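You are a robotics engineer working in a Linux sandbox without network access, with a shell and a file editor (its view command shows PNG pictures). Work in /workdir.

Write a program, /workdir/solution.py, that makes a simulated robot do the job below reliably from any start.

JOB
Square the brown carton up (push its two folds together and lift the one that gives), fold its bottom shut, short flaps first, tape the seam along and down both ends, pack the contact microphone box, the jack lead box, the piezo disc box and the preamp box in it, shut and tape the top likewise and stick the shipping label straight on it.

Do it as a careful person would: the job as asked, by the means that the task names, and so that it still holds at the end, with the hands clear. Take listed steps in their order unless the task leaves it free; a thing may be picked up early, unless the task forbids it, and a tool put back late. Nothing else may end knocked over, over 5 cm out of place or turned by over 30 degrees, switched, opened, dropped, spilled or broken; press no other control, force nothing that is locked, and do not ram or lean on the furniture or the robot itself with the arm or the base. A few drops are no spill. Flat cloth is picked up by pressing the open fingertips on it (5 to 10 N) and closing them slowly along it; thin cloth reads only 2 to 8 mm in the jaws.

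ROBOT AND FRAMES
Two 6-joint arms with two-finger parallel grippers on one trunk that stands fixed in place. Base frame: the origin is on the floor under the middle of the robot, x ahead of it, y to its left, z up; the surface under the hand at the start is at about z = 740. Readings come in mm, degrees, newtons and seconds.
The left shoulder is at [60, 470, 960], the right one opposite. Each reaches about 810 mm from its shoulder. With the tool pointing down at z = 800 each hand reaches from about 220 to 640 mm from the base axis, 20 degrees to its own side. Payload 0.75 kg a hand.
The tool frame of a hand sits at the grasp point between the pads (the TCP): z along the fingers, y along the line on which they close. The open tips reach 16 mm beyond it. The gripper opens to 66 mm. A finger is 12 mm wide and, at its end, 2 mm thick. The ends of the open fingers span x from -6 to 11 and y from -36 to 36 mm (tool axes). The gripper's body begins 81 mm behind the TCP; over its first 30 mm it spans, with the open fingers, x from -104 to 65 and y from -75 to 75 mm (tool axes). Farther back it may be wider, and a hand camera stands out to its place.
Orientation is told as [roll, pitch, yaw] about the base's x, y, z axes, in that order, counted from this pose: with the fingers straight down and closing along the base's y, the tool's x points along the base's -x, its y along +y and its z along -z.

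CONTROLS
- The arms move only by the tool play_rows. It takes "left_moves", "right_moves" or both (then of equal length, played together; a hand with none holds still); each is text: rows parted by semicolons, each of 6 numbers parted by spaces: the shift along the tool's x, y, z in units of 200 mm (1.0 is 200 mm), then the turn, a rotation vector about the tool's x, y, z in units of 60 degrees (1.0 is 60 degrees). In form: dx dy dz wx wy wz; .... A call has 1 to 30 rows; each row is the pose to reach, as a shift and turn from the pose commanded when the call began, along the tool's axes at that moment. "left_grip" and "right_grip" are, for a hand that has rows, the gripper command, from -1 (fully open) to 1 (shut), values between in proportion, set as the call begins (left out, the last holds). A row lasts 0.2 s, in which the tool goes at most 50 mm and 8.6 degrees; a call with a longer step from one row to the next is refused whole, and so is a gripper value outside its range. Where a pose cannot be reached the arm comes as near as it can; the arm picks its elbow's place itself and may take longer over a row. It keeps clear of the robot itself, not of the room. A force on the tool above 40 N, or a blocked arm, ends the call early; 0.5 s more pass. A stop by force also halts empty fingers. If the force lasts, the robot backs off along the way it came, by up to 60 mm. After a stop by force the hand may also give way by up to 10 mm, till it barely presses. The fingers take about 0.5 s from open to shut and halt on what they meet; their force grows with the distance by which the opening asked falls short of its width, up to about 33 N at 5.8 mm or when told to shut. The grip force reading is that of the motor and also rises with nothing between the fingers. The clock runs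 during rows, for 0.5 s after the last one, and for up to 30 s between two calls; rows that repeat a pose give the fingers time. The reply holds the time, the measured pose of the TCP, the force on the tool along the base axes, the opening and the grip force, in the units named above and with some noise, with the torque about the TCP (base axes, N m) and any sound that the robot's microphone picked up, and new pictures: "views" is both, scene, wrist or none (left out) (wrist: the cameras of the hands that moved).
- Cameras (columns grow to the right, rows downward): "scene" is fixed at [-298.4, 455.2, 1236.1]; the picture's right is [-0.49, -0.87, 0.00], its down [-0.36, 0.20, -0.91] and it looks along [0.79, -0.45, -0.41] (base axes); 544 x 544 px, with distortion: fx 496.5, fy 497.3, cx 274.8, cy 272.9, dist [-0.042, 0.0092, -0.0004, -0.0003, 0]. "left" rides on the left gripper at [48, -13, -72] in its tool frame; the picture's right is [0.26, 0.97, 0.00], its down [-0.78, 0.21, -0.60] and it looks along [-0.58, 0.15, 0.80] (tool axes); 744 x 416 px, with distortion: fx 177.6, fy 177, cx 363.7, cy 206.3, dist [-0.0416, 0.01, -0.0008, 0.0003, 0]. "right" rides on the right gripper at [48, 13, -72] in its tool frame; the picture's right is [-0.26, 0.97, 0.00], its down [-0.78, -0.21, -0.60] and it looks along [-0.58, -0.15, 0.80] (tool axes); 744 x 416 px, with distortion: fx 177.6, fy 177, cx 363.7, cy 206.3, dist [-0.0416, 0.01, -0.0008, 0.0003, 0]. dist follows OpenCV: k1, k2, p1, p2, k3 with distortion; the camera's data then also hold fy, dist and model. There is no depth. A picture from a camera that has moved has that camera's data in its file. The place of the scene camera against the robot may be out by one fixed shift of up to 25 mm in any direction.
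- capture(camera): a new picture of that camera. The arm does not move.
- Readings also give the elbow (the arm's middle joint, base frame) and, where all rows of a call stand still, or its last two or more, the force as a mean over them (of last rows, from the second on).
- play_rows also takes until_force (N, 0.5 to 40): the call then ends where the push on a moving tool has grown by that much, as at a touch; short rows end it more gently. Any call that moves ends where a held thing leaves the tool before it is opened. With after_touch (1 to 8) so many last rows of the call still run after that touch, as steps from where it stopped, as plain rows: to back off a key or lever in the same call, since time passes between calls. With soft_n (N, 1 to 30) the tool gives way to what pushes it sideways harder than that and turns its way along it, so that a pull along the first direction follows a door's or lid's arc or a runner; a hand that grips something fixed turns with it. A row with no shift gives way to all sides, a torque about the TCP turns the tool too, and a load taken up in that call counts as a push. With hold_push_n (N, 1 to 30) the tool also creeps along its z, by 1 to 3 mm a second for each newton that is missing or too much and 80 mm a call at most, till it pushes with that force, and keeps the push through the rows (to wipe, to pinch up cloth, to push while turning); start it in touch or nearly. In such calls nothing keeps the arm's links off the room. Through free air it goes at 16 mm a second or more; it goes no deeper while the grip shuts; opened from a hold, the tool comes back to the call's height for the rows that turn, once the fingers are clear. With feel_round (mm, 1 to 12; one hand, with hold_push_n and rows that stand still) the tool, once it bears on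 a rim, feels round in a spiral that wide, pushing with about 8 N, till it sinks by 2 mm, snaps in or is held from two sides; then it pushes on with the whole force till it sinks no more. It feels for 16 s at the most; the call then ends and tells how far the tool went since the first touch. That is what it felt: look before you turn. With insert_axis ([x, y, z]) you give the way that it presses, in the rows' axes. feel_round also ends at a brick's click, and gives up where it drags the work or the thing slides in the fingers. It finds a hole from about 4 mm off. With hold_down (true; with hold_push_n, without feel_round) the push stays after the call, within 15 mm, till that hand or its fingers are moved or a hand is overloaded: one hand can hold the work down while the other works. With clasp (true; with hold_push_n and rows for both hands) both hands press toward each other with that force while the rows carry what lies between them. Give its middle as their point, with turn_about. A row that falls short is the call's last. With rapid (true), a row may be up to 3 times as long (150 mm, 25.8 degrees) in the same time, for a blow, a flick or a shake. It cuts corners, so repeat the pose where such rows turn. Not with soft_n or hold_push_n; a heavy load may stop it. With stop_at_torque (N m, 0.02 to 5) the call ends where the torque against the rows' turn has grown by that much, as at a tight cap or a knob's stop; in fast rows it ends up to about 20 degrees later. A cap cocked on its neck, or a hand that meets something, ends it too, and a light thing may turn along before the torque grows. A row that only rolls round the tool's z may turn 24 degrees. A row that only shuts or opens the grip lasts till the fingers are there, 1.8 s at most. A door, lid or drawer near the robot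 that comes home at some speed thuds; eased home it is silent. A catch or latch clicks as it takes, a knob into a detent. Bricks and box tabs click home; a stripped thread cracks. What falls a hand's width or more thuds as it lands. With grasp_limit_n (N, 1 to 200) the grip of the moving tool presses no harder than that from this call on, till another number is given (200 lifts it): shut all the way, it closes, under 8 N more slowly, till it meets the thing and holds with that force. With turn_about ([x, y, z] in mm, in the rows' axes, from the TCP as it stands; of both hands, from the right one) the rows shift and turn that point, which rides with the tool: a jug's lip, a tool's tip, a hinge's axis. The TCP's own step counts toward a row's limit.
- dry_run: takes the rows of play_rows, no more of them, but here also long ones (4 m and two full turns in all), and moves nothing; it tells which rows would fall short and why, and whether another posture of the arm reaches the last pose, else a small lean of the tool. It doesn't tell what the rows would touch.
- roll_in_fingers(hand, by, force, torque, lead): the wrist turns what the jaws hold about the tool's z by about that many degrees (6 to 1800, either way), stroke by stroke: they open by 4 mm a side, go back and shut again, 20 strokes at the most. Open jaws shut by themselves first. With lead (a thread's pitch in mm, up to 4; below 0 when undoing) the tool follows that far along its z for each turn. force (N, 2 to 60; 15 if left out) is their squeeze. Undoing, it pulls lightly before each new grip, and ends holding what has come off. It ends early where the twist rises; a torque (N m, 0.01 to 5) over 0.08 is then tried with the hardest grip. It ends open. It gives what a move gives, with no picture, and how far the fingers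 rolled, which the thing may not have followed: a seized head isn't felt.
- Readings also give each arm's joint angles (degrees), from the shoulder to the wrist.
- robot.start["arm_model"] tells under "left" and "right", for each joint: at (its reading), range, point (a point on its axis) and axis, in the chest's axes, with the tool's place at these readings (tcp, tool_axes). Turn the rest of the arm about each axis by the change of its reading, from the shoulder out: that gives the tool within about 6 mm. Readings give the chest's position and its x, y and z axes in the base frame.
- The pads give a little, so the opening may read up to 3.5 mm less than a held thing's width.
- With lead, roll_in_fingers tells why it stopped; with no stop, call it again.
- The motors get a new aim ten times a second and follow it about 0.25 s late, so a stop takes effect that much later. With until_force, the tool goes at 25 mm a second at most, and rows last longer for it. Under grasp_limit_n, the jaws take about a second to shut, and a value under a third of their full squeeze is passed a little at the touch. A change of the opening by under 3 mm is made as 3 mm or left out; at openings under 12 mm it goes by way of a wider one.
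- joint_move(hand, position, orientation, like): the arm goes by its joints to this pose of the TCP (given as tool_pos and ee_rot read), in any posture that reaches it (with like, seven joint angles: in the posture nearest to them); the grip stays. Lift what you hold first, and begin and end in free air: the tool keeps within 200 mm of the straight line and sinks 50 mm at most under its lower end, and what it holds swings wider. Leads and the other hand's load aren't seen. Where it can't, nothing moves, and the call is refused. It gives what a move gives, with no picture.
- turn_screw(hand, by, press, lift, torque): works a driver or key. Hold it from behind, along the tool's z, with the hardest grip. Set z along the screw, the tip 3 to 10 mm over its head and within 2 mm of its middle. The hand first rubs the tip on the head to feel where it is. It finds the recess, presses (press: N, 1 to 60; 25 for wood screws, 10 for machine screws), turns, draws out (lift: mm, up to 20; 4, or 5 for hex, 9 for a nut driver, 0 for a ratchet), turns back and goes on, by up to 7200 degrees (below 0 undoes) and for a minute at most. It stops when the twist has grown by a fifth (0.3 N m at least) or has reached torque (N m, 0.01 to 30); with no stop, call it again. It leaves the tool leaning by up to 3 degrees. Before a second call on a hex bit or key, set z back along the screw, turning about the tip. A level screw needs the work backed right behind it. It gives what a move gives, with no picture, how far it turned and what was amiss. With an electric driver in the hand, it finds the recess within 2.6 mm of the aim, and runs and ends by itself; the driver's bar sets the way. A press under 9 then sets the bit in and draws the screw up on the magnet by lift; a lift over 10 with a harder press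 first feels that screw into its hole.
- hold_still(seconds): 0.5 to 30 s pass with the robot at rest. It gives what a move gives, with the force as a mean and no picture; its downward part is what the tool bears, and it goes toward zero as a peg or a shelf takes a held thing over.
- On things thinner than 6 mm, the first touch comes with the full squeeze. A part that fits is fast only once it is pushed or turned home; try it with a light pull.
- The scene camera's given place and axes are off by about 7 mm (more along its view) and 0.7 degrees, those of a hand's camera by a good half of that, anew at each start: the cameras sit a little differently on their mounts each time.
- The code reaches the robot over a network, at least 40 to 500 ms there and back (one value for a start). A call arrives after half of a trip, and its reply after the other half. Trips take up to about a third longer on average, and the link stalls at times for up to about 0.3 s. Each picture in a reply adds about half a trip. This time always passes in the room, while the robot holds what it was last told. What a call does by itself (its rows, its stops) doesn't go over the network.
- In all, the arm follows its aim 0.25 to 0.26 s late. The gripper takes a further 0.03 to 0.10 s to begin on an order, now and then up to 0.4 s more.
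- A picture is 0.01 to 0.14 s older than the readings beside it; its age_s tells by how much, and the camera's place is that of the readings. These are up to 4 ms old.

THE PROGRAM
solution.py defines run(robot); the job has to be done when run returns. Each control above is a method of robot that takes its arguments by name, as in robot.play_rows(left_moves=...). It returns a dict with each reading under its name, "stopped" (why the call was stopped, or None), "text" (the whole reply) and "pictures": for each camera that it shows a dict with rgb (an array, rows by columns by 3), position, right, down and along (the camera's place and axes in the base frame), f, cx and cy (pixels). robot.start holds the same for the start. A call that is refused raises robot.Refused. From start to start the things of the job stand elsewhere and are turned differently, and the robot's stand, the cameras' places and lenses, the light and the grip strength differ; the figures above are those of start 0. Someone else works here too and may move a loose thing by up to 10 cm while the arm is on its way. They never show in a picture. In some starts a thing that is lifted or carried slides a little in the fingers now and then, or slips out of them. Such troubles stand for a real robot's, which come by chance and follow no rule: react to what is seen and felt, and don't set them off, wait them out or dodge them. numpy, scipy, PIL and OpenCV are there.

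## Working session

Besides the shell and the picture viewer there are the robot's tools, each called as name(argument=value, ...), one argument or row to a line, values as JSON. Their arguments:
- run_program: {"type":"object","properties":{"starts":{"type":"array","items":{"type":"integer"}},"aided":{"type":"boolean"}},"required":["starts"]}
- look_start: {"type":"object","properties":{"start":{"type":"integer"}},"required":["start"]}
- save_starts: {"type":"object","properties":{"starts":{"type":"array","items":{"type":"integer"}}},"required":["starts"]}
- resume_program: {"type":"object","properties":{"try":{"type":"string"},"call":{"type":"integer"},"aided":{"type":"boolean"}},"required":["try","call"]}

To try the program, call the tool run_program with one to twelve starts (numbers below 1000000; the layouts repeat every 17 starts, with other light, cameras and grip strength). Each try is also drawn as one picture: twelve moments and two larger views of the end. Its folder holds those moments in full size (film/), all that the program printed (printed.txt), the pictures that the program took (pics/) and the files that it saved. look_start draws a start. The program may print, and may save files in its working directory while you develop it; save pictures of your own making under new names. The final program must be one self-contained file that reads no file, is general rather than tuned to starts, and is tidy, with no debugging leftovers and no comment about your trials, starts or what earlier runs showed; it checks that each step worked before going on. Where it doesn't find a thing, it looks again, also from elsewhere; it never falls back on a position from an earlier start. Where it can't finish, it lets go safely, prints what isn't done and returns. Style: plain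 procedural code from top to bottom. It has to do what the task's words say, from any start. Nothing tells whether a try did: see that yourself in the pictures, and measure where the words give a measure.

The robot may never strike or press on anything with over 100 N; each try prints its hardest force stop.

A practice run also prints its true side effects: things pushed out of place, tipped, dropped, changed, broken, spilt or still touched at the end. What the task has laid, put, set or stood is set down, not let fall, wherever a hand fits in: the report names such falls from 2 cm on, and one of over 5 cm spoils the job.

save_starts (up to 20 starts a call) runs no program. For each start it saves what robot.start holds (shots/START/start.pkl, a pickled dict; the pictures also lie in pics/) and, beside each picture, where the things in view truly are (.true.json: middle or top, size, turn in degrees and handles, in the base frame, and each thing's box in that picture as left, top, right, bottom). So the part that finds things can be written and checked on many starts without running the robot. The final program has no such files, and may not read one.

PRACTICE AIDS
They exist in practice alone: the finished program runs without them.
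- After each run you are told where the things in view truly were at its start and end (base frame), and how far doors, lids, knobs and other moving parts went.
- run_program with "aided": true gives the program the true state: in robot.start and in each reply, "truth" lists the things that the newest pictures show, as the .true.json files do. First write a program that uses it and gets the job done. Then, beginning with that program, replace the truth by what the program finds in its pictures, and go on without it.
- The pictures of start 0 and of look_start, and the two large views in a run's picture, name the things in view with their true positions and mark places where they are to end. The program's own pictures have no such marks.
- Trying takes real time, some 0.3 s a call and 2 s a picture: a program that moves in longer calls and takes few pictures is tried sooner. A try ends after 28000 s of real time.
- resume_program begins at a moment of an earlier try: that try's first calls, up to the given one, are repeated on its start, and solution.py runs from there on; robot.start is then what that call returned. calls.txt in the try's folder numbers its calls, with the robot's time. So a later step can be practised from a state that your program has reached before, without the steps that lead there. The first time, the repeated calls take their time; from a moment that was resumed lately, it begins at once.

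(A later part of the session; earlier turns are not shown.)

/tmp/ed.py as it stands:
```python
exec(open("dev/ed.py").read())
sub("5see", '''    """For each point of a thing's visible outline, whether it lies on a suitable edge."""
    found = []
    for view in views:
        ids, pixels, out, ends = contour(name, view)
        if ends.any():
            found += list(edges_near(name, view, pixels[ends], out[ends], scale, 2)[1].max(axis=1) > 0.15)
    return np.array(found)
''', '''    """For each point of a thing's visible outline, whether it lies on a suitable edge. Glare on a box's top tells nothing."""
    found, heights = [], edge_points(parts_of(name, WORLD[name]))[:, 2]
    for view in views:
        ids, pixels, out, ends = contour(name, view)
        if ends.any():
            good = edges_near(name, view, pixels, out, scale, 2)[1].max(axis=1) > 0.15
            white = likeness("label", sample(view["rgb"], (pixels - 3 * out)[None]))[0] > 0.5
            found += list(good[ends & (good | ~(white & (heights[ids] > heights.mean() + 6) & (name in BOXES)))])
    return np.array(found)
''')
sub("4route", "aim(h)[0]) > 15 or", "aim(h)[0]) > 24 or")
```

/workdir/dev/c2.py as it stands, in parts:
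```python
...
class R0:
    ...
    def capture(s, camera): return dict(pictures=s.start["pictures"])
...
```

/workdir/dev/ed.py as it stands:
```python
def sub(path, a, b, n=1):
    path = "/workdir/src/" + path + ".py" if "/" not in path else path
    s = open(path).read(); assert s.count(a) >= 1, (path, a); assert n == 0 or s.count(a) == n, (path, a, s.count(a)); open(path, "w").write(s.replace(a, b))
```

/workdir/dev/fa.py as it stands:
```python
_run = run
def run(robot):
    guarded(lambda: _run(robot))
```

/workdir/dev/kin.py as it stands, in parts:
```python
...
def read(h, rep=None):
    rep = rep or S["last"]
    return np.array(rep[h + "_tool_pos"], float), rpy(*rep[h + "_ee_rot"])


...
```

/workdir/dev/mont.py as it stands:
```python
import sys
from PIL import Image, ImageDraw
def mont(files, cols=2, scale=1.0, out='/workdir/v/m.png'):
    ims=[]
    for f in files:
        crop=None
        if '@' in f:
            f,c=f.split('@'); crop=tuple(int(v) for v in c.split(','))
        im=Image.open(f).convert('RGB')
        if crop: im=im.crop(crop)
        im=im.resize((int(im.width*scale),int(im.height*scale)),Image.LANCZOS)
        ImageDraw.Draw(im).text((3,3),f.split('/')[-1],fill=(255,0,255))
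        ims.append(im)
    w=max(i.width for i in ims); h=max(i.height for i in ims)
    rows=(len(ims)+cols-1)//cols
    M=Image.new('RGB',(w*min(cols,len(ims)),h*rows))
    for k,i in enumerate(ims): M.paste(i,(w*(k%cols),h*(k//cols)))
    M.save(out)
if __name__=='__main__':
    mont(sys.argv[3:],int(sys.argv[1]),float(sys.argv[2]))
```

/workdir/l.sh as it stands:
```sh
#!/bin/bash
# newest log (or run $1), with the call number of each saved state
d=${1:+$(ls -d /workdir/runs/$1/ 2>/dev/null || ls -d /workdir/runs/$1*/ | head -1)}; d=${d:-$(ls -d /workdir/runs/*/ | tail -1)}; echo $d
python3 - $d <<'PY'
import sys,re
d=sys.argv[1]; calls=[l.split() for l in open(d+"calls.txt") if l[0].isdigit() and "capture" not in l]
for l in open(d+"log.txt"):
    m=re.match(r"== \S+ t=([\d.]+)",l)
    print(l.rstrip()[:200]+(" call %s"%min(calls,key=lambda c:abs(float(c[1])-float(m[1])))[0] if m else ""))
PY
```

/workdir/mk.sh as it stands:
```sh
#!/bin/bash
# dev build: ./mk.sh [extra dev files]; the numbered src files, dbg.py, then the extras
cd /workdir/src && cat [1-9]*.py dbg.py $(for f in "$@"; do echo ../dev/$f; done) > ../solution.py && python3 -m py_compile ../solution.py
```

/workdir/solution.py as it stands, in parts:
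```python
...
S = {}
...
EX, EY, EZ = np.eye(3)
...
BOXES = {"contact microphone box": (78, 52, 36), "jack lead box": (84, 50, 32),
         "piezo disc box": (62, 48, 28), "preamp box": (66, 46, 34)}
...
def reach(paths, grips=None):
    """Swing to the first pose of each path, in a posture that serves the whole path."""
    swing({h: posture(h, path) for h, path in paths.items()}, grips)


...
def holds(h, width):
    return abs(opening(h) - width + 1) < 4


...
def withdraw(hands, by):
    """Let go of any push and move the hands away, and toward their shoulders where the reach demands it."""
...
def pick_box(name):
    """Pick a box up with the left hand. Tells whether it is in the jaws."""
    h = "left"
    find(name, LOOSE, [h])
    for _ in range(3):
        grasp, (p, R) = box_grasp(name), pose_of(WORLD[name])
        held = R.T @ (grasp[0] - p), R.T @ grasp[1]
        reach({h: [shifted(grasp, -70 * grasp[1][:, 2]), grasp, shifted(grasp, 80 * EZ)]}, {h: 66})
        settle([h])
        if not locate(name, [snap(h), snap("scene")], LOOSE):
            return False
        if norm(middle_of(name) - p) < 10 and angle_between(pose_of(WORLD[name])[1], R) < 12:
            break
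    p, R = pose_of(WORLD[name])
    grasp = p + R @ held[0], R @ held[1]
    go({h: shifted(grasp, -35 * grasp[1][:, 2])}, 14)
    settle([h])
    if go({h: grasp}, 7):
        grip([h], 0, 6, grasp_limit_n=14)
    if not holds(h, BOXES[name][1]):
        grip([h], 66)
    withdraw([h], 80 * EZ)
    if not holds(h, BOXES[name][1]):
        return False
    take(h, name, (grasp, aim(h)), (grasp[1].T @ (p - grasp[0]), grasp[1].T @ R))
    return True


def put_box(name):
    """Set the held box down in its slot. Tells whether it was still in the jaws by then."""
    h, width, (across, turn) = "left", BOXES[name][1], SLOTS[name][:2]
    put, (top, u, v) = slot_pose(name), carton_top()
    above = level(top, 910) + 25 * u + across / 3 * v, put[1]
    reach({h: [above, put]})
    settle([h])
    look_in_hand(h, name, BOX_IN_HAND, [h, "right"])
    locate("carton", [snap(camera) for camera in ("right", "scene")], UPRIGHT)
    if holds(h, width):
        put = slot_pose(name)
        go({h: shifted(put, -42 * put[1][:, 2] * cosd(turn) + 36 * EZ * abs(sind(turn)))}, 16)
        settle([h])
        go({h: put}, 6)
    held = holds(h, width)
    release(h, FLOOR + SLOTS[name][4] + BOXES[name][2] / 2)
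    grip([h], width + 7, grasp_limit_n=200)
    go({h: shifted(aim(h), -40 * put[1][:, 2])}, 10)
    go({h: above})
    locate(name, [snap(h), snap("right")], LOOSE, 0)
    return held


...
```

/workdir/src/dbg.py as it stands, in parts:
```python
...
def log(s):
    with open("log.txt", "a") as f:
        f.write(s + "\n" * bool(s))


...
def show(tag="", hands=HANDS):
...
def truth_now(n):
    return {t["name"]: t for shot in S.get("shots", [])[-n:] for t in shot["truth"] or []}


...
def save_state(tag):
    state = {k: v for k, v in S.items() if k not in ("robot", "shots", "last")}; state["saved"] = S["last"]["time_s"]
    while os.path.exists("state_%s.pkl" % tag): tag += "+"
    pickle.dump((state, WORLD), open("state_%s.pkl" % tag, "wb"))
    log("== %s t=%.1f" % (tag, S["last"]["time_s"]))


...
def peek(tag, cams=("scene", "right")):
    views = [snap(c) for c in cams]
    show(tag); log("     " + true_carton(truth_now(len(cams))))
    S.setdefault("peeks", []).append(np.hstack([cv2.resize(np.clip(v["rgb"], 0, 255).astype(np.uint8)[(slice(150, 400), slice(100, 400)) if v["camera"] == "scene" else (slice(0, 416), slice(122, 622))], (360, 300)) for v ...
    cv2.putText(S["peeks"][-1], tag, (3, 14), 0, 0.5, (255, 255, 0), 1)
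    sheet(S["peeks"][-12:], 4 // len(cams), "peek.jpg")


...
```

```bash
cd /workdir && for r in 092_start33 099_start50 107_start220 108_start237 116_start237; do echo "### $r"; ./l.sh $r | sed -n '/^== s6/,/^== s7/p' | grep -E "piezo|held|grasp|DROP|!!" | cut -c1-170 | head -24; done; echo; grep -h "grasp score" runs/11[67]*/log.txt | awk '{print $3}' | sort -n | uniq -c; grep -c "held thing left" runs/11[67]*/log.txt | tr '\n' ' '
```

```text
### 092_start33
  grasp score 11
held t=756.4 | l [514,382,778] off [2,1,0] F [-7,2,4] w 50.8
  grasp score 9
held t=801.0 | l [382,326,773] off [-1,1,-1] F [-1,0,4] w 49.0
  see#129 piezo  0.85 [643,232,760] phi -44 tilt 11 || err [6, 0, -1] yaw 1 tilt 11
  grasp score 8
  see#131 piezo  0.92 [642,234,761] phi -45 tilt 11 || err [5, 2, 0] yaw 0 tilt 11
held t=849.0 | l [640,236,774] off [3,0,2] F [-1,1,2] w 46.6
  see#133 piezo  0.66* [-0,0,-3] phi -1 tilt 15 || err [4, 1, -1] yaw -51 tilt 16
  see#137 piezo  0.78 [397,-20,795] phi 49 tilt 1 || err [6, 1, -2] yaw 0 tilt 0
  grasp score 10
held t=899.0 | l [499,202,774] off [0,0,-1] F [-4,3,2] w 45.0
### 099_start50
  grasp score 11
held t=640.0 | l [515,381,776] off [1,0,-1] F [-5,1,1] w 50.8
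  grasp score 8
held t=696.1 | l [382,326,778] off [-2,0,3] F [2,-2,6] w 49.0
  see#109 piezo  0.92 [644,232,757] phi -45 tilt 10 || err [7, 0, -4] yaw -0 tilt 11
  grasp score 8
  see#111 piezo  0.92 [643,232,758] phi -44 tilt 12 || err [6, 0, -3] yaw 1 tilt 11
held t=750.1 | l [640,234,769] off [2,-1,1] F [-11,6,3] w 46.9
  see#113 piezo  0.79* [-4,0,-1] phi 0 tilt 19 || err [5, 2, -2] yaw -49 tilt 18
  see#117 piezo  0.58 [398,-18,798] phi 47 tilt 1 || err [4, 1, 1] yaw -0 tilt 0
  grasp score 11
held t=811.2 | l [499,203,769] off [-1,2,-4] F [-1,0,4] w 45.1
### 107_start220
  grasp score 11
held t=674.2 | l [515,381,778] off [3,0,1] F [-5,1,0] w 50.8
  grasp score 8
held t=726.9 | l [384,322,771] off [2,0,0] F [-4,3,2] w 51.1
  see#123 piezo  0.92 [643,233,760] phi -44 tilt 11 || err [6, 1, -1] yaw 1 tilt 11
  grasp score 8
  see#125 piezo  0.92 [643,233,760] phi -44 tilt 11 || err [6, 1, -1] yaw 1 tilt 11
held t=778.1 | l [640,234,771] off [2,-1,0] F [3,-1,1] w 46.5
  see#127 piezo  0.62* [-1,-0,-1] phi -0 tilt 16 || err [6, 1, -1] yaw -49 tilt 16
  see#131 piezo  0.78 [400,-14,797] phi 48 tilt 3 || err [6, 1, 0] yaw -1 tilt 0
  grasp score 10
held t=832.0 | l [500,199,776] off [0,-2,2] F [-1,-1,4] w 45.0
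### 108_start237
  grasp score 11
held t=686.0 | l [515,382,779] off [2,1,1] F [-3,2,2] w 50.9
  grasp score 8
held t=727.1 | l [383,327,773] off [0,1,-2] F [-2,2,3] w 49.0
  see#129 piezo  0.91 [643,233,761] phi -44 tilt 12 || err [6, 1, 0] yaw 1 tilt 11
  grasp score 8
  see#131 piezo  0.91 [643,233,761] phi -44 tilt 12 || err [6, 1, 0] yaw 1 tilt 11
held t=770.0 | l [641,233,774] off [2,-2,2] F [5,-1,3] w 46.7
  see#133 piezo  0.62* [-2,0,-3] phi -0 tilt 16 || err [4, 2, -1] yaw -50 tilt 16
  see#137 piezo  0.81 [401,-14,795] phi 49 tilt 2 || err [6, 3, -2] yaw 0 tilt 0
  grasp score 11
held t=813.8 | l [500,201,774] off [0,0,-1] F [-1,1,3] w 45.0
### 116_start237
  grasp score 11
held t=599.0 | l [515,383,778] off [1,1,-1] F [-6,0,1] w 50.9
  grasp score 8
held t=640.7 | l [383,327,775] off [0,1,0] F [-3,1,4] w 49.0
  see#117 piezo  0.92 [644,234,761] phi -44 tilt 12 || err [7, 2, 0] yaw 1 tilt 11
  grasp score 8
  see#119 piezo  0.92 [643,234,761] phi -44 tilt 12 || err [6, 2, 0] yaw 1 tilt 11
held t=686.2 | l [640,237,772] off [1,1,1] F [-14,6,3] w 46.7
  see#121 piezo  0.60* [0,0,-2] phi -0 tilt 15 || err [6, 1, -1] yaw -49 tilt 15
  see#125 piezo  0.80 [401,-16,798] phi 47 tilt 2 || err [7, 2, -2] yaw -1 tilt 0
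  grasp score 11
held t=748.1 | l [500,201,777] off [-1,-1,2] F [-2,-1,4] w 45.0

      1 -19
      1 5
      3 7
     15 8
     29 9
     13 10
     21 11
     11 12
runs/116_start215/log.txt:3 runs/116_start217/log.txt:1 runs/116_start233/log.txt:1 runs/116_start236/log.txt:2 runs/116_start237/log.txt:2 runs/116_start239/log.txt:2 runs/116_start241/log.txt:1 runs/116_start244/log.txt:3 runs/116_start250/log.txt:7 runs/116_start251/log.txt:3 runs/117_start255/log.txt:3 runs/117_start256/log.txt:5 runs/117_start257/log.txt:2 runs/117_start258/log.txt:1 runs/117_start259/log.txt:5 runs/117_start260/log.txt:5 runs/117_start261/log.txt:3 runs/117_start262/log.txt:4 runs/117_start263/log.txt:6 runs/117_start264/log.txt:1 runs/117_start265/log.txt:4 runs/117_start266/log.txt:2 
```

```bash
cd /workdir && python3 dev/verify.py 118_start300 118_start301 118_start302 118_start303 118_start304 118_start306 && cp v/m.png v/m1.png && python3 dev/verify.py 118_start307 118_start308 118_start309 118_start310 118_start311 && cp v/m.png v/m2.png
```

```text
(no output)
```

View /workdir/v/m1.png

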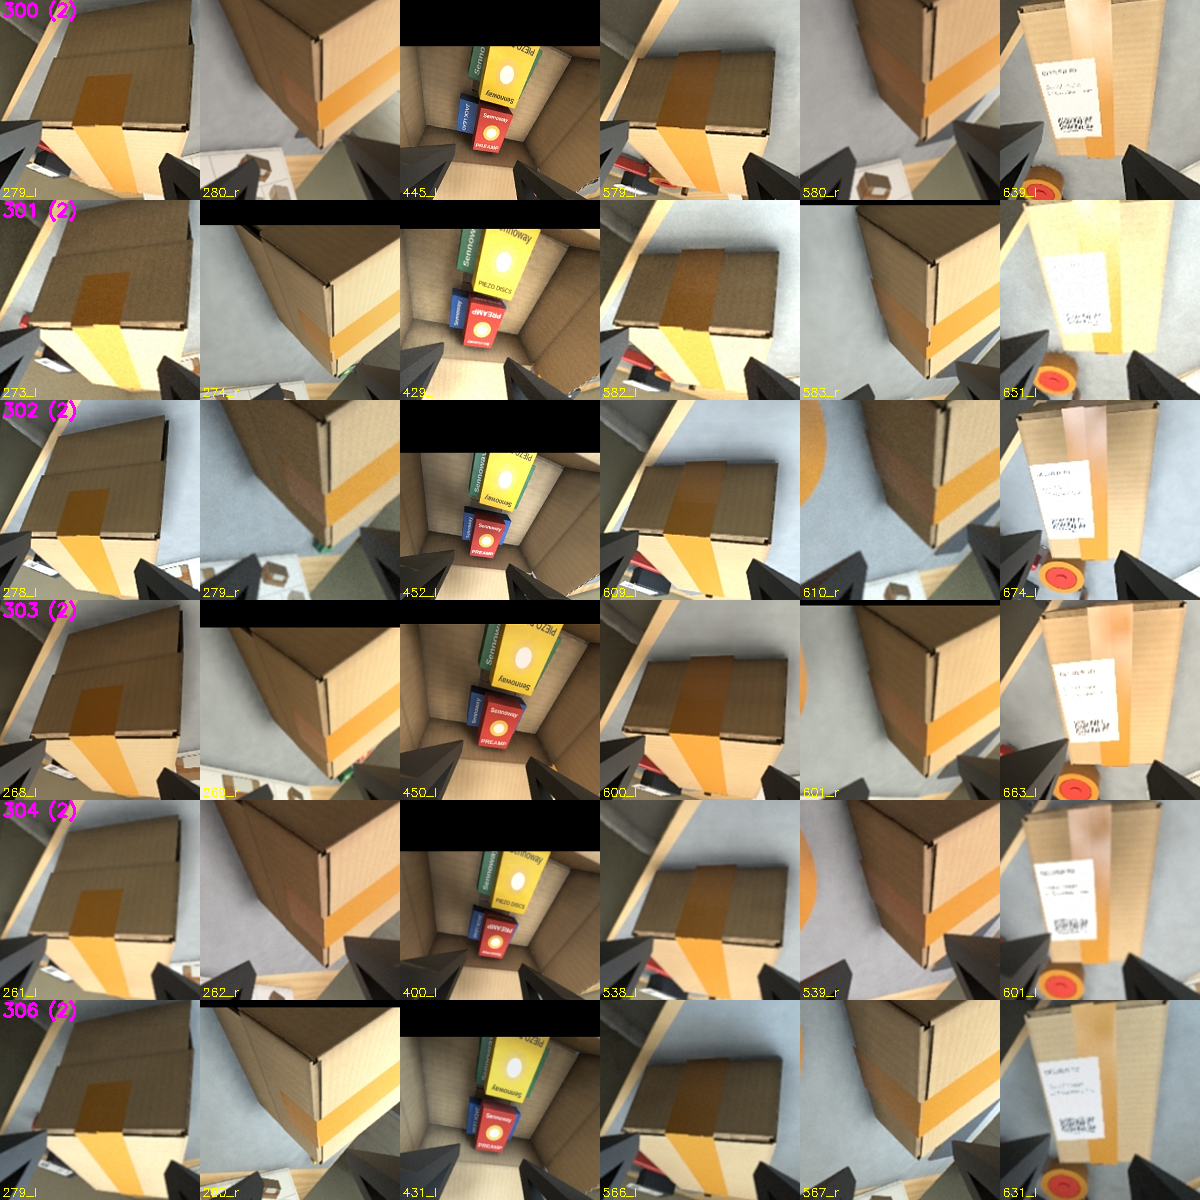

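View /workdir/v/m2.png

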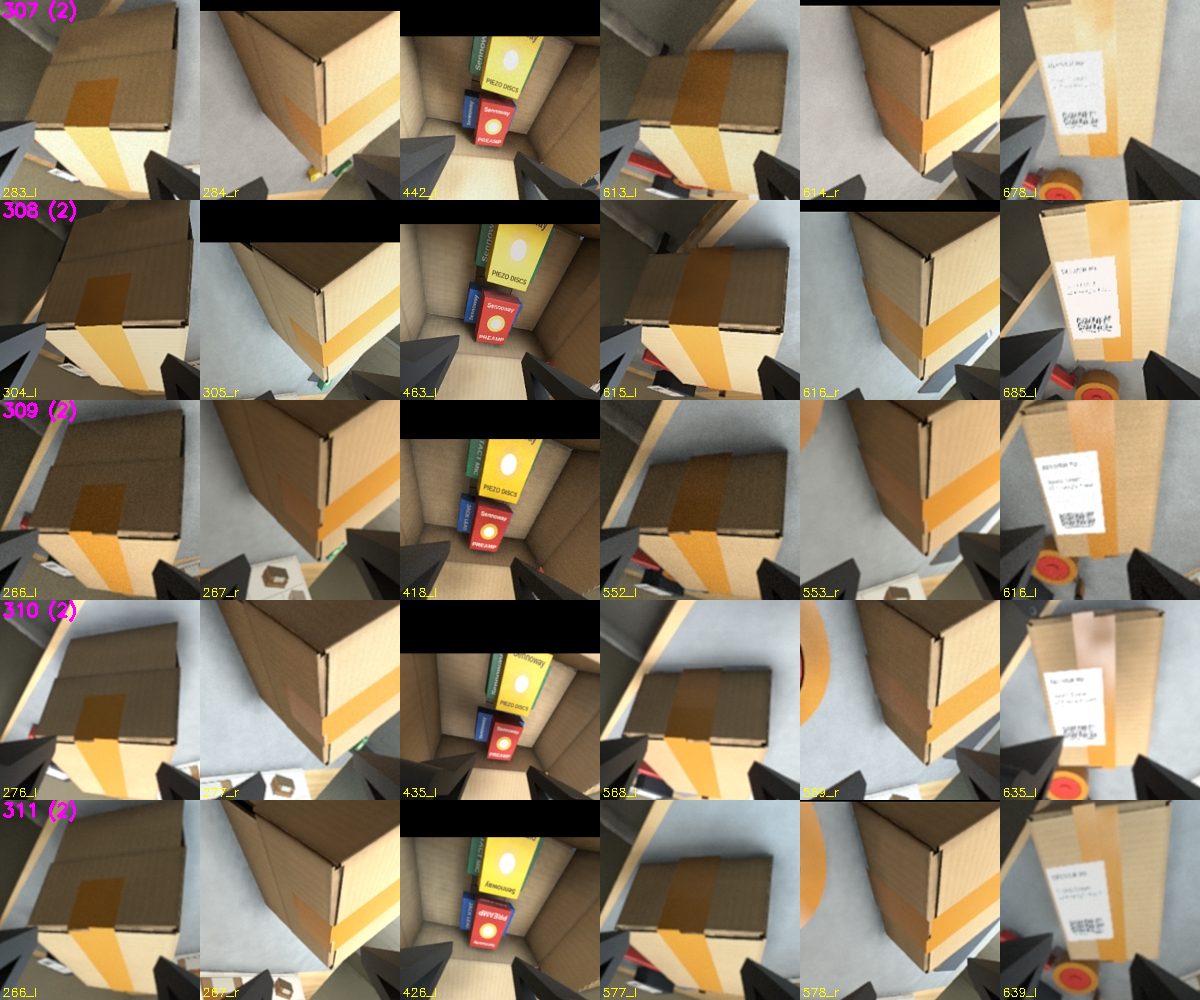

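```bash
cd /workdir && cp -r src src_bak_118 && python3 - <<'E'
exec(open("dev/ed.py").read())
sub("90pack", '''    withdraw([h], 80 * EZ)
    if not holds(h, BOXES[name][1]):
        return False
''', '''    if name[0:2] == "pi": peek("grip", ("scene", h)); log("     q %s Fg %s %s" % (S["q"][h].round(), S["last"][h + "_gripper_force"], [(t["centre"], t["tilt"]) for t in truth_now(2).values() if t["name"] == name]))  #dbg
    withdraw([h], 80 * EZ)
    show("lifted", [h])  #dbg
    if name[0:2] == "pi": peek("lift", ("scene", h)); log("     q %s Fg %s %s" % (S["q"][h].round(), S["last"][h + "_gripper_force"], [(t["centre"], t["tilt"]) for t in truth_now(2).values() if t["name"] == name]))  #dbg
    if not holds(h, BOXES[name][1]):
        return False
''')
sub("90pack", '''    reach({h: [above, put]})
''', '''    if name[0:2] == "pi": save_state("piezo")  #dbg
    reach({h: [above, put]})
''')
E
./mk.sh fa.py
```

```text
(no output)
```

run_program(
  starts=[305],
  aided=true,
)

```text
start 305: the program ran to its end; ended at 1403 s after 781 calls; force stops 0; side effects: none; picture: runs/119_start305/film.png
truly, at the start (base frame, mm): brown carton middle [474.0, 35.0, 742.0], turned -90.0 degrees; contact microphone box middle [512.0, 381.0, 767.0], turned -77.0 degrees; brown carton inside top [432.0, 35.0, 818.0], turned -90.0 degrees; jack lead box middle [381.0, 328.0, 765.0], turned -28.0 degrees; piezo disc box middle [637.0, 232.0, 761.0], turned 45.0 degrees; preamp box middle [499.0, 203.0, 764.0], turned 88.0 degrees; shipping label middle [454.0, -485.0, 815.0], turned -79.0 degrees; brown carton back bottom flap middle [388.0, -115.0, 751.0], turned to 0.0 degrees (shut 90.0, open 0.0); brown carton back wall middle [475.0,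 -115.0, 751.0], turned to 178.0 degrees (shut 90.0, open 0.0); brown carton front bottom flap middle [388.0, 35.0, 742.0], turned to 0.0 degrees (shut 90.0, open 0.0); order board middle [502.0, 316.0, 744.0], turned -78.0 degrees; brown carton left bottom flap middle [392.0, 65.0, 748.0], turned to 0.0 degrees (shut 90.0, open 0.0); brown carton left wall middle [474.0, 65.0, 748.0], turned to 2.0 degrees (shut 90.0, open 0.0); brown carton back top flap middle [561.0, -115.0, 751.0], turned to 0.0 degrees (shut 90.0, open 0.0); red tape gun middle [477.0, -323.0, 769.0], turned 6.0 degrees; brown carton front top flap middle [561.0, 35.0, 742.0], turned to 0.0 degrees (shut 90.0, open 0.0)
truly, at the end (base frame, mm): brown carton middle [424.0, 21.0, 790.0], turned -40.0 degrees; shipping label middle [348.0, -63.0, 840.0], turned 52.0 degrees; red tape gun middle [478.0, -321.0, 769.0], turned 5.0 degrees; label feeder middle [480.0, -480.0, 777.0], turned -79.0 degrees; order board middle [502.0, 316.0, 744.0], turned -78.0 degrees; brown carton back top flap middle [350.0, -68.0, 838.0], turned to 90.6 degrees (shut 90.0, open 0.0); brown carton back wall middle [326.0, -97.0, 790.0], turned to 90.2 degrees (shut 90.0, open 0.0); brown carton right top flap middle [428.0, -82.0, 831.0], turned to 94.1 degrees (shut 90.0, open 0.0); brown carton right wall middle [457.0, -107.0, 790.0], turned to 89.8 degrees (shut 90.0, open 0.0); brown carton left top flap middle [322.0, 6.0, 832.0], turned to 94.0 degrees (shut 90.0, open 0.0); brown carton front top flap middle [400.0, -9.0, 838.0], turned to 90.6 degrees (shut 90.0, open 0.0); brown carton left wall middle [293.0, 30.0, 790.0], turned to 89.8 degrees (shut 90.0, open 0.0)
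truly, parts that move: brown carton back bottom flap turns from 90 (shut) to 0 (open) degrees: 0 at the start, -16.5 to 90.5 on the way, 90.1 at the end; brown carton back wall turns from 90 (shut) to 0 (open) degrees: 178 at the start, 45 to 178 on the way, 90.2 at the end; brown carton front bottom flap turns from 90 (shut) to 0 (open) degrees: 0 at the start, -1.5 to 90.5 on the way, 90.2 at the end; brown carton left bottom flap turns from 90 (shut) to 0 (open) degrees: 0 at the start, -0.1 to 154.2 on the way, 89.8 at the end; brown carton left wall turns from 90 (shut) to 0 (open) degrees: 2 at the start, 2 to 135 on the way, 89.8 at the end; brown carton back top flap turns from 90 (shut) to 0 (open) degrees: 0 at the start, -52.9 to 90.7 on the way, 90.6 at the end; brown carton front top flap turns from 90 (shut) to 0 (open) degrees: 0 at the start, -53.1 to 90.7 on the way, 90.6 at the end; brown carton left top flap turns from 90 (shut) to 0 (open) degrees: 0 at the start, -1.7 to 153.4 on the way, 94 at the end
The carton is packed, taped and labelled.
```

```bash
cd /workdir && ./l.sh 119_start305 | sed -n '/^== s6/,/^== s7/p' | cut -c1-200
```

```text
== s6 t=625.7 call 327
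  see#96 contac 0.87 [519,382,767] phi 13 tilt 1 || err [7, 1, 0] yaw -0 tilt 0
  grasp score 11
  see#98 contac 0.93 [518,383,767] phi 13 tilt 1 || err [6, 2, 0] yaw -0 tilt 0
held t=646.9 | l [516,383,780] off [3,1,1] F [-3,1,1] w 50.8
lifted t=649.2 | l [518,381,863] off [1,-1,4] F [1,0,-7] w 50.8
  see#100 contac 0.37* [-2,0,-8] phi -0 tilt 15 || err [6, 1, 0] yaw 40 tilt 15
  see#102 carton 0.88 [376,-40,790] phi 141 th 90 -54/-0/-55/-1 || [372,-42,790] yaw -39 tilt 90 th 90 b 90/91/90/? t -53/-1/-53/1
  room l 3 carton6 step 2/3 ball 0 at [323, -56, 858]
put t=668.1 | l [393,-15,789] off [0,-2,5] F [-4,5,6] w 50.8
  see#104 contac 0.63 [401,-9,763] phi -40 tilt 7 || err [7, 3, -2] yaw 0 tilt 0
== con t=673.7 call 354
  see#106 jack l 0.93 [387,330,765] phi 63 tilt 1 || err [6, 2, 0] yaw 1 tilt 0
  grasp score 8
  see#108 jack l 0.93 [386,330,765] phi 62 tilt 2 || err [5, 2, 0] yaw -0 tilt 0
held t=691.5 | l [383,327,774] off [-1,1,-1] F [-2,1,3] w 48.9
lifted t=693.8 | l [382,326,853] off [-1,-2,-1] F [1,0,-7] w 48.9
  see#110 jack l 0.83* [0,0,0] phi -0 tilt 15 || err [5, 2, -1] yaw 39 tilt 14
  see#112 carton 0.90 [378,-40,790] phi 140 th 90 -54/-2/-55/-2 || [374,-42,790] yaw -39 tilt 90 th 90 b 90/90/90/? t -53/-1/-53/1
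  room l 4 carton1 step 2/3 ball 4 at [384, 14, 854]
put t=715.0 | l [352,-62,781] off [-2,1,1] F [-6,8,2] w 48.9
  see#114 jack l 0.74 [353,-67,764] phi -40 tilt 1 || err [5, 2, 1] yaw -0 tilt 0
== jac t=720.7 call 381
  see#116 piezo  0.86 [641,235,762] phi -45 tilt 12 || err [4, 3, 1] yaw 0 tilt 11
  grasp score 8
  see#118 piezo  0.92 [641,234,761] phi -45 tilt 12 || err [4, 2, 0] yaw 0 tilt 11
held t=739.2 | l [638,236,772] off [1,0,1] F [-11,5,2] w 46.7
grip t=739.2 | l [638,236,772] off [1,0,1] F [-11,5,2] w 46.7 | r [291,-169,1047] off [-2,0,8] F [0,0,0] w 30.5
     [372,-43,790] yaw -39 tilt 90 th ? b ?/?/?/? t -53/-1/-53/1
     q [ 22.  59.  50.  -0.  56. -24.] Fg 12.3 [([638.0, 233.0, 761.0], 11)]
lifted t=743.1 | l [641,237,859] off [3,1,7] F [4,-1,-6] w 46.7
lift t=743.1 | l [641,237,859] off [3,1,7] F [4,-1,-6] w 46.7 | r [291,-169,1047] off [-2,0,8] F [-1,-1,0] w 30.5
     [372,-43,790] yaw -39 tilt 90 phi 141 th 90 b ?/?/?/? t -53/-1/-53/1
     q [ 22.  53.  46.   0.  66. -24.] Fg 12.6 [([640.0, 232.0, 849.0], 11)]
== piezo t=743.1 call 397
  see#124 piezo  0.45* [0,0,-2] phi -0 tilt 18 || err [5, 1, -1] yaw -50 tilt 15
  see#126 carton 0.88 [377,-42,790] phi 141 th 90 -54/-2/-55/-1 || [372,-43,790] yaw -39 tilt 90 th 90 b 90/90/90/? t -53/-1/-53/1
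  room l 8 carton4 step 2/3 ball 4 at [331, 18, 901]
put t=769.2 | l [398,-10,819] off [-1,2,0] F [2,-2,2] w 46.7
  see#128 piezo  0.58 [401,-10,797] phi 47 tilt 2 || err [5, 2, 0] yaw -1 tilt 0
== pie t=775.0 call 415
  see#130 preamp 0.92 [505,204,764] phi -2 tilt 14 || err [6, 1, 0] yaw -0 tilt 14
  grasp score 11
  see#132 preamp 0.91 [505,205,765] phi -2 tilt 15 || err [6, 2, 1] yaw 0 tilt 14
held t=802.2 | l [501,201,778] off [0,-1,3] F [1,-1,6] w 44.8
lifted t=804.5 | l [502,201,860] off [1,-1,2] F [1,-2,-4] w 44.8
  see#134 preamp 0.86* [-0,0,-8] phi -0 tilt 10 || err [5, 2, -1] yaw -51 tilt 11
  see#136 carton 0.86 [377,-42,790] phi 141 th 90 -54/-1/-55/-1 || [372,-43,790] yaw -39 tilt 90 th 90 b 90/90/90/? t -53/-1/-53/1
  room l 5 carton4 step 2/3 ball 0 at [310, -6, 904]
put t=828.3 | l [353,-67,821] off [0,0,0] F [1,0,2] w 44.8
  see#138 preamp 0.87 [354,-72,795] phi -128 tilt 1 || err [5, 0, -1] yaw 1 tilt 0
== pre t=834.2 call 448
  see#141 carton 0.81 [377,-42,790] phi 141 th 90 -54/-1/-55/-1 || [372,-43,790] yaw -39 tilt 90 phi 141 th 90 b 90/90/90/? t -53/-1/-53/1
== s7 t=840.3 call 452
```

View /workdir/runs/119_start305/peek.jpg

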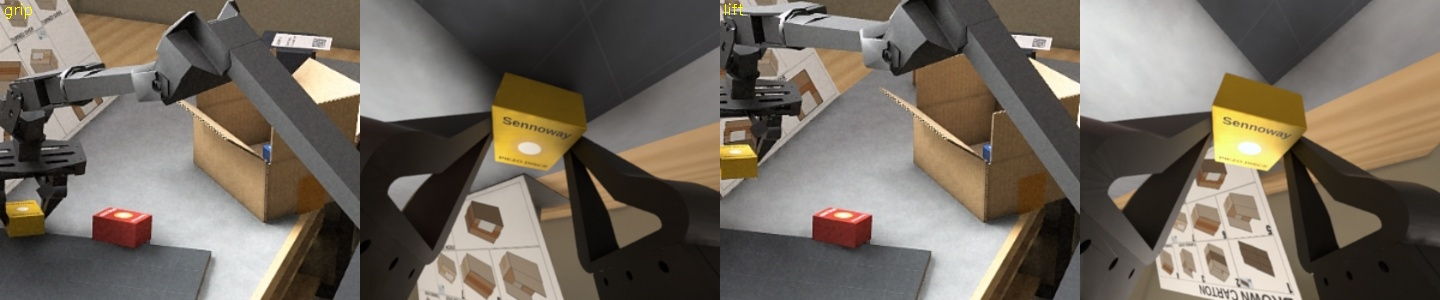

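```bash
cd /workdir && cat > solution.py <<'E'
def run(robot):
    print(robot.start["text"][:1500])
    for c in ("left", "scene"):
        r = robot.capture(camera=c)
    print([(t["name"], t["centre"], t["yaw"], t["tilt"]) for t in r.get("truth") or [] if "piezo" in t["name"]])
E
```

```text
(no output)
```

resume_program(
  try="118_start305",
  call=370,
  aided=true,
)

```text
start 305: the program ran to its end; ended at 754 s after 2 calls; force stops 0; side effects: none; picture: runs/120_start305/film.png
truly, at the start (base frame, mm): brown carton middle [474.0, 35.0, 742.0], turned -90.0 degrees; contact microphone box middle [512.0, 381.0, 767.0], turned -77.0 degrees; brown carton inside top [432.0, 35.0, 818.0], turned -90.0 degrees; jack lead box middle [381.0, 328.0, 765.0], turned -28.0 degrees; piezo disc box middle [637.0, 232.0, 761.0], turned 45.0 degrees; preamp box middle [499.0, 203.0, 764.0], turned 88.0 degrees; shipping label middle [454.0, -485.0, 815.0], turned -79.0 degrees; brown carton back bottom flap middle [388.0, -115.0, 751.0], turned to 0.0 degrees (shut 90.0, open 0.0); brown carton back wall middle [475.0, -115.0, 751.0], turned to 178.0 degrees (shut 90.0, open 0.0); brown carton front bottom flap middle [388.0, 35.0, 742.0], turned to 0.0 degrees (shut 90.0, open 0.0); order board middle [502.0, 316.0, 744.0], turned -78.0 degrees; brown carton left bottom flap middle [392.0, 65.0, 748.0], turned to 0.0 degrees (shut 90.0, open 0.0); brown carton left wall middle [474.0, 65.0, 748.0], turned to 2.0 degrees (shut 90.0, open 0.0); brown carton back top flap middle [561.0, -115.0, 751.0], turned to 0.0 degrees (shut 90.0, open 0.0); red tape gun middle [477.0, -323.0, 769.0], turned 6.0 degrees; brown carton front top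 flap middle [561.0, 35.0, 742.0], turned to 0.0 degrees (shut 90.0, open 0.0)
truly, at the end (base frame, mm): brown carton middle [421.0, 17.0, 790.0], turned -40.0 degrees; contact microphone box middle [397.0, -14.0, 765.0], turned -130.0 degrees; brown carton inside top [372.0, -42.0, 748.0], turned -40.0 degrees; jack lead box middle [354.0, -75.0, 763.0], turned -129.0 degrees; piezo disc box middle [628.0, 235.0, 762.0], turned 12.0 degrees; preamp box middle [499.0, 203.0, 764.0], turned 88.0 degrees; shipping label middle [454.0, -485.0, 815.0], turned -79.0 degrees; brown carton back top flap middle [308.0, -128.0, 861.0], turned to -53.5 degrees (shut 90.0, open 0.0); order board middle [502.0, 316.0, 744.0], turned -78.0 degrees; brown carton right top flap middle [456.0, -112.0, 872.0], turned to 1.1 degrees (shut 90.0, open 0.0); brown carton left top flap middle [292.0, 25.0, 872.0], turned to -1.3 degrees (shut 90.0, open 0.0); brown carton back wall middle [328.0, -105.0, 790.0], turned to 92.6 degrees (shut 90.0, open 0.0); brown carton front top flap middle [441.0, 40.0, 861.0], turned to -52.4 degrees (shut 90.0, open 0.0); brown carton right wall middle [456.0, -112.0, 790.0], turned to 87.4 degrees (shut 90.0, open 0.0); brown carton left wall middle [293.0, 25.0, 790.0], turned to 87.4 degrees (shut 90.0, open 0.0); carton leaflet middle [824.0, -32.0, 873.0], turned -87.0 degrees
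truly, parts that move: brown carton back bottom flap turns from 90 (shut) to 0 (open) degrees: 0 at the start, -23.7 to 90.4 on the way, 90.3 at the end; brown carton back wall turns from 90 (shut) to 0 (open) degrees: 178 at the start, 45 to 178 on the way, 92.6 at the end; brown carton front bottom flap turns from 90 (shut) to 0 (open) degrees: 0 at the start, -1.1 to 90.4 on the way, 90.1 at the end; brown carton left bottom flap turns from 90 (shut) to 0 (open) degrees: 0 at the start, 0 to 148.7 on the way, 90 at the end; brown carton left wall turns from 90 (shut) to 0 (open) degrees: 2 at the start, 2 to 135 on the way, 87.4 at the end; brown carton back top flap turns from 90 (shut) to 0 (open) degrees: 0 at the start, -53.7 to 3.9 on the way, -53.5 at the end; brown carton front top flap turns from 90 (shut) to 0 (open) degrees: 0 at the start, -52.6 to 5.1 on the way, -52.4 at the end; brown carton left top flap turns from 90 (shut) to 0 (open) degrees: 0 at the start, -1.6 to 0 on the way, -1.3 at the end
time_s: 753.7
left_tool_pos: [634.8, 237.7, 863.3]
left_ee_rot: [3.8, -12.4, -54.0]
left_ft_force: [-11.6, 4.8, -1.1]
left_wrist_torque: [-0.06, -0.13, 0.0]
left_grip_width: 19.2
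left_gripper_force: 0.0
left_joint angles: [20.9, 54.2, 0.0, 41.3, 3.6, 72.0, -33.5]
left_elbow: [320.1, 371.1, 1087.0]
right_tool_pos: [291.5, -174.8, 1042.6]
right_ee_rot: [-0.5, -32.8, 56.5]
right_ft_force: [0.6, 0.3, 0.1]
right_wrist_torque: [-0.02, 0.0, 0.02]
right_grip_width: 30.5
right_gripper_force: 0.0
right_joint angles: [50.4, -16.4, 0.0, 116.8, 3.8, 47.0, -7.7]
right_elbow: [41.9, -491.0, 1264.9]
left joints allow a turn about the tool's z of: [140.0, -200.0]
chest position: [-0.0, -0.1, 960.0]
chest axes: [[1.0, 0.0, 0.0], [0.0, 1.0, 0.0], [0.0, 0.0, 1.0]]
stopped in row 12 (left hand): the held thing left the tool; the commanded pose is now the measured one
[('piezo disc box', [628.0, 235.0, 762.0], 12.0, 16)]
```

resume_program(
  try="118_start305",
  call=369,
  aided=true,
)

```text
start 305: the program ran to its end; ended at 751 s after 2 calls; force stops 0; side effects: pk discs is still touched; picture: runs/121_start305/film.png
truly, at the start (base frame, mm): brown carton middle [474.0, 35.0, 742.0], turned -90.0 degrees; contact microphone box middle [512.0, 381.0, 767.0], turned -77.0 degrees; brown carton inside top [432.0, 35.0, 818.0], turned -90.0 degrees; jack lead box middle [381.0, 328.0, 765.0], turned -28.0 degrees; piezo disc box middle [637.0, 232.0, 761.0], turned 45.0 degrees; preamp box middle [499.0, 203.0, 764.0], turned 88.0 degrees; shipping label middle [454.0, -485.0, 815.0], turned -79.0 degrees; brown carton back bottom flap middle [388.0, -115.0, 751.0], turned to 0.0 degrees (shut 90.0, open 0.0); brown carton back wall middle [475.0, -115.0, 751.0], turned to 178.0 degrees (shut 90.0, open 0.0); brown carton front bottom flap middle [388.0, 35.0, 742.0], turned to 0.0 degrees (shut 90.0, open 0.0); order board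 middle [502.0, 316.0, 744.0], turned -78.0 degrees; brown carton left bottom flap middle [392.0, 65.0, 748.0], turned to 0.0 degrees (shut 90.0, open 0.0); brown carton left wall middle [474.0, 65.0, 748.0], turned to 2.0 degrees (shut 90.0, open 0.0); brown carton back top flap middle [561.0, -115.0, 751.0], turned to 0.0 degrees (shut 90.0, open 0.0); red tape gun middle [477.0, -323.0, 769.0], turned 6.0 degrees; brown carton front top flap middle [561.0, 35.0, 742.0], turned to 0.0 degrees (shut 90.0, open 0.0)
truly, at the end (base frame, mm): brown carton middle [421.0, 17.0, 790.0], turned -40.0 degrees; contact microphone box middle [397.0, -14.0, 765.0], turned -130.0 degrees; brown carton inside top [372.0, -42.0, 748.0], turned -40.0 degrees; jack lead box middle [354.0, -75.0, 763.0], turned -129.0 degrees; piezo disc box middle [634.0, 235.0, 762.0], turned 35.0 degrees; preamp box middle [499.0, 203.0, 764.0], turned 88.0 degrees; shipping label middle [454.0, -485.0, 815.0], turned -79.0 degrees; order board middle [502.0, 316.0, 744.0], turned -78.0 degrees; brown carton back top flap middle [308.0, -128.0, 861.0], turned to -53.5 degrees (shut 90.0, open 0.0); brown carton right top flap middle [456.0, -112.0, 872.0], turned to 1.1 degrees (shut 90.0, open 0.0); orange kit case middle [678.0, 320.0, 534.0], turned -89.0 degrees; brown carton left top flap middle [292.0, 25.0, 872.0], turned to -1.3 degrees (shut 90.0, open 0.0); brown carton back wall middle [328.0, -105.0, 790.0], turned to 92.6 degrees (shut 90.0, open 0.0); field kit board middle [590.0, 320.0, 519.0], turned -90.0 degrees; brown carton front top flap middle [441.0, 40.0, 861.0], turned to -52.4 degrees (shut 90.0, open 0.0); putty tin middle [570.0, 410.0, 538.0], turned -97.0 degrees
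truly, parts that move: brown carton back bottom flap turns from 90 (shut) to 0 (open) degrees: 0 at the start, -23.7 to 90.4 on the way, 90.3 at the end; brown carton back wall turns from 90 (shut) to 0 (open) degrees: 178 at the start, 45 to 178 on the way, 92.6 at the end; brown carton front bottom flap turns from 90 (shut) to 0 (open) degrees: 0 at the start, -1.1 to 90.4 on the way, 90.1 at the end; brown carton left bottom flap turns from 90 (shut) to 0 (open) degrees: 0 at the start, 0 to 148.7 on the way, 90 at the end; brown carton left wall turns from 90 (shut) to 0 (open) degrees: 2 at the start, 2 to 135 on the way, 87.4 at the end; brown carton back top flap turns from 90 (shut) to 0 (open) degrees: 0 at the start, -53.7 to 3.9 on the way, -53.5 at the end; brown carton front top flap turns from 90 (shut) to 0 (open) degrees: 0 at the start, -52.6 to 5.1 on the way, -52.4 at the end; brown carton left top flap turns from 90 (shut) to 0 (open) degrees: 0 at the start, -1.6 to 0 on the way, -1.3 at the end
time_s: 750.0
left_tool_pos: [632.7, 238.5, 772.8]
left_ee_rot: [3.3, -11.6, -53.5]
left_ft_force: [-11.2, 4.9, 2.9]
left_mean force: [-9.02, 3.61, 2.46]
left_wrist_torque: [-0.16, -0.09, 0.02]
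left_grip_width: 46.7
left_gripper_force: 12.3
left_joint angles: [20.9, 60.6, 0.0, 46.3, 3.9, 61.6, -33.9]
left_elbow: [332.0, 366.0, 1054.9]
right_tool_pos: [291.6, -174.6, 1042.9]
right_ee_rot: [-0.5, -32.8, 56.5]
right_ft_force: [-0.5, 0.1, 0.3]
right_mean force: [0.21, 0.12, -0.11]
right_wrist_torque: [-0.02, 0.01, 0.04]
right_grip_width: 30.5
right_gripper_force: 0.0
right_joint angles: [50.4, -16.4, 0.0, 116.8, 3.8, 47.0, -7.7]
right_elbow: [42.1, -491.0, 1265.0]
left joints allow a turn about the tool's z of: [140.0, -210.0]
chest position: [-0.0, -0.1, 960.0]
chest axes: [[1.0, 0.0, 0.0], [0.0, 1.0, 0.0], [0.0, 0.0, 1.0]]
[('piezo disc box', [634.0, 235.0, 762.0], 35.0, 12)]
```

resume_program(
  try="118_start305",
  call=398,
  aided=true,
)

```text
start 305: the program ran to its end; ended at 814 s after 2 calls; force stops 0; side effects: pk discs was dropped, not set down; picture: runs/122_start305/film.png
truly, at the start (base frame, mm): brown carton middle [474.0, 35.0, 742.0], turned -90.0 degrees; contact microphone box middle [512.0, 381.0, 767.0], turned -77.0 degrees; brown carton inside top [432.0, 35.0, 818.0], turned -90.0 degrees; jack lead box middle [381.0, 328.0, 765.0], turned -28.0 degrees; piezo disc box middle [637.0, 232.0, 761.0], turned 45.0 degrees; preamp box middle [499.0, 203.0, 764.0], turned 88.0 degrees; shipping label middle [454.0, -485.0, 815.0], turned -79.0 degrees; brown carton back bottom flap middle [388.0, -115.0, 751.0], turned to 0.0 degrees (shut 90.0, open 0.0); brown carton back wall middle [475.0, -115.0, 751.0], turned to 178.0 degrees (shut 90.0, open 0.0); brown carton front bottom flap middle [388.0, 35.0, 742.0], turned to 0.0 degrees (shut 90.0, open 0.0); order board middle [502.0, 316.0, 744.0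], turned -78.0 degrees; brown carton left bottom flap middle [392.0, 65.0, 748.0], turned to 0.0 degrees (shut 90.0, open 0.0); brown carton left wall middle [474.0, 65.0, 748.0], turned to 2.0 degrees (shut 90.0, open 0.0); brown carton back top flap middle [561.0, -115.0, 751.0], turned to 0.0 degrees (shut 90.0, open 0.0); red tape gun middle [477.0, -323.0, 769.0], turned 6.0 degrees; brown carton front top flap middle [561.0, 35.0, 742.0], turned to 0.0 degrees (shut 90.0, open 0.0)
truly, at the end (base frame, mm): brown carton middle [421.0, 17.0, 790.0], turned -40.0 degrees; contact microphone box middle [397.0, -14.0, 765.0], turned -130.0 degrees; brown carton inside top [372.0, -42.0, 748.0], turned -40.0 degrees; jack lead box middle [354.0, -75.0, 763.0], turned -129.0 degrees; piezo disc box middle [557.0, 248.0, 763.0], turned 81.0 degrees; preamp box middle [499.0, 202.0, 764.0], turned 87.0 degrees; shipping label middle [454.0, -485.0, 815.0], turned -79.0 degrees; brown carton back top flap middle [308.0, -128.0, 861.0], turned to -53.5 degrees (shut 90.0, open 0.0); order board middle [502.0, 316.0, 744.0], turned -78.0 degrees; brown carton right top flap middle [456.0, -112.0, 872.0], turned to 1.1 degrees (shut 90.0, open 0.0); brown carton left top flap middle [292.0, 25.0, 872.0], turned to -1.3 degrees (shut 90.0, open 0.0); brown carton back wall middle [328.0, -105.0, 790.0], turned to 92.6 degrees (shut 90.0, open 0.0); brown carton front top flap middle [441.0, 40.0, 861.0], turned to -52.4 degrees (shut 90.0, open 0.0); brown carton right wall middle [456.0, -112.0, 790.0], turned to 87.4 degrees (shut 90.0, open 0.0); brown carton left wall middle [293.0, 25.0, 790.0], turned to 87.4 degrees (shut 90.0, open 0.0); carton leaflet middle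 [824.0, -32.0, 873.0], turned -87.0 degrees
truly, parts that move: brown carton back bottom flap turns from 90 (shut) to 0 (open) degrees: 0 at the start, 0 to 0 on the way, 0 at the end; brown carton back wall turns from 90 (shut) to 0 (open) degrees: 178 at the start, 92.6 to 178 on the way, 92.6 at the end; brown carton front bottom flap turns from 90 (shut) to 0 (open) degrees: 0 at the start, 0 to 0 on the way, 0 at the end; brown carton left bottom flap turns from 90 (shut) to 0 (open) degrees: 0 at the start, 0 to 0 on the way, 0 at the end; brown carton left wall turns from 90 (shut) to 0 (open) degrees: 2 at the start, 2 to 87.4 on the way, 87.4 at the end; brown carton back top flap turns from 90 (shut) to 0 (open) degrees: 0 at the start, -53.5 to 0 on the way, -53.5 at the end; brown carton front top flap turns from 90 (shut) to 0 (open) degrees: 0 at the start, -52.4 to 0 on the way, -52.4 at the end; brown carton right top flap turns from 90 (shut) to 0 (open) degrees: 1.1 at the start, 1.1 to 1.1 on the way, 1.1 at the end
time_s: 813.7
left_tool_pos: [635.1, 238.3, 861.5]
left_ee_rot: [13.0, -8.8, -83.4]
left_ft_force: [1.5, -0.3, 3.1]
left_wrist_torque: [0.13, 0.15, -0.02]
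left_grip_width: 0.0
left_gripper_force: 19.9
left_joint angles: [21.5, 50.9, 0.0, 48.4, 1.6, 65.1, -61.5]
left_elbow: [312.1, 371.1, 1103.0]
right_tool_pos: [291.5, -174.8, 1042.8]
right_ee_rot: [-0.5, -32.8, 56.5]
right_ft_force: [0.4, 0.2, 0.2]
right_wrist_torque: [-0.03, 0.0, 0.02]
right_grip_width: 30.5
right_gripper_force: 0.0
right_joint angles: [50.4, -16.5, 0.0, 116.8, 3.8, 47.1, -7.7]
right_elbow: [41.9, -491.0, 1264.9]
chest position: [-0.0, -0.1, 960.0]
chest axes: [[1.0, 0.0, 0.0], [0.0, 1.0, 0.0], [0.0, 0.0, 1.0]]
[('piezo disc box', [557.0, 248.0, 763.0], 81.0, 0)]
```

```bash
cd /workdir && ls runs/121_start305/pics runs/120_start305/pics runs/122_start305/pics; python3 dev/mont.py 2 1 runs/121_start305/pics/*left.png runs/120_start305/pics/*left.png | head; sed -n 345,362p runs/118_start305/calls.txt
```

```text
runs/120_start305/pics:
423_left.json
423_left.png
424_scene.json
424_scene.png

runs/121_start305/pics:
422_left.json
422_left.png
423_scene.json
423_scene.png

runs/122_start305/pics:
454_left.json
454_left.png
455_scene.json
455_scene.png
345 708.0 s capture
346 708.3 s capture
347 712.2 s play_rows
348 712.4 s capture
349 712.8 s capture
350 715.9 s play_rows
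351 716.1 s capture
352 716.5 s capture
353 718.6 s play_rows
354 720.9 s play_rows
355 723.9 s play_rows
356 727.6 s play_rows
357 728.9 s play_rows
358 729.9 s joint_move
359 734.6 s play_rows
360 734.9 s capture
361 735.2 s capture
362 739.5 s play_rows
```

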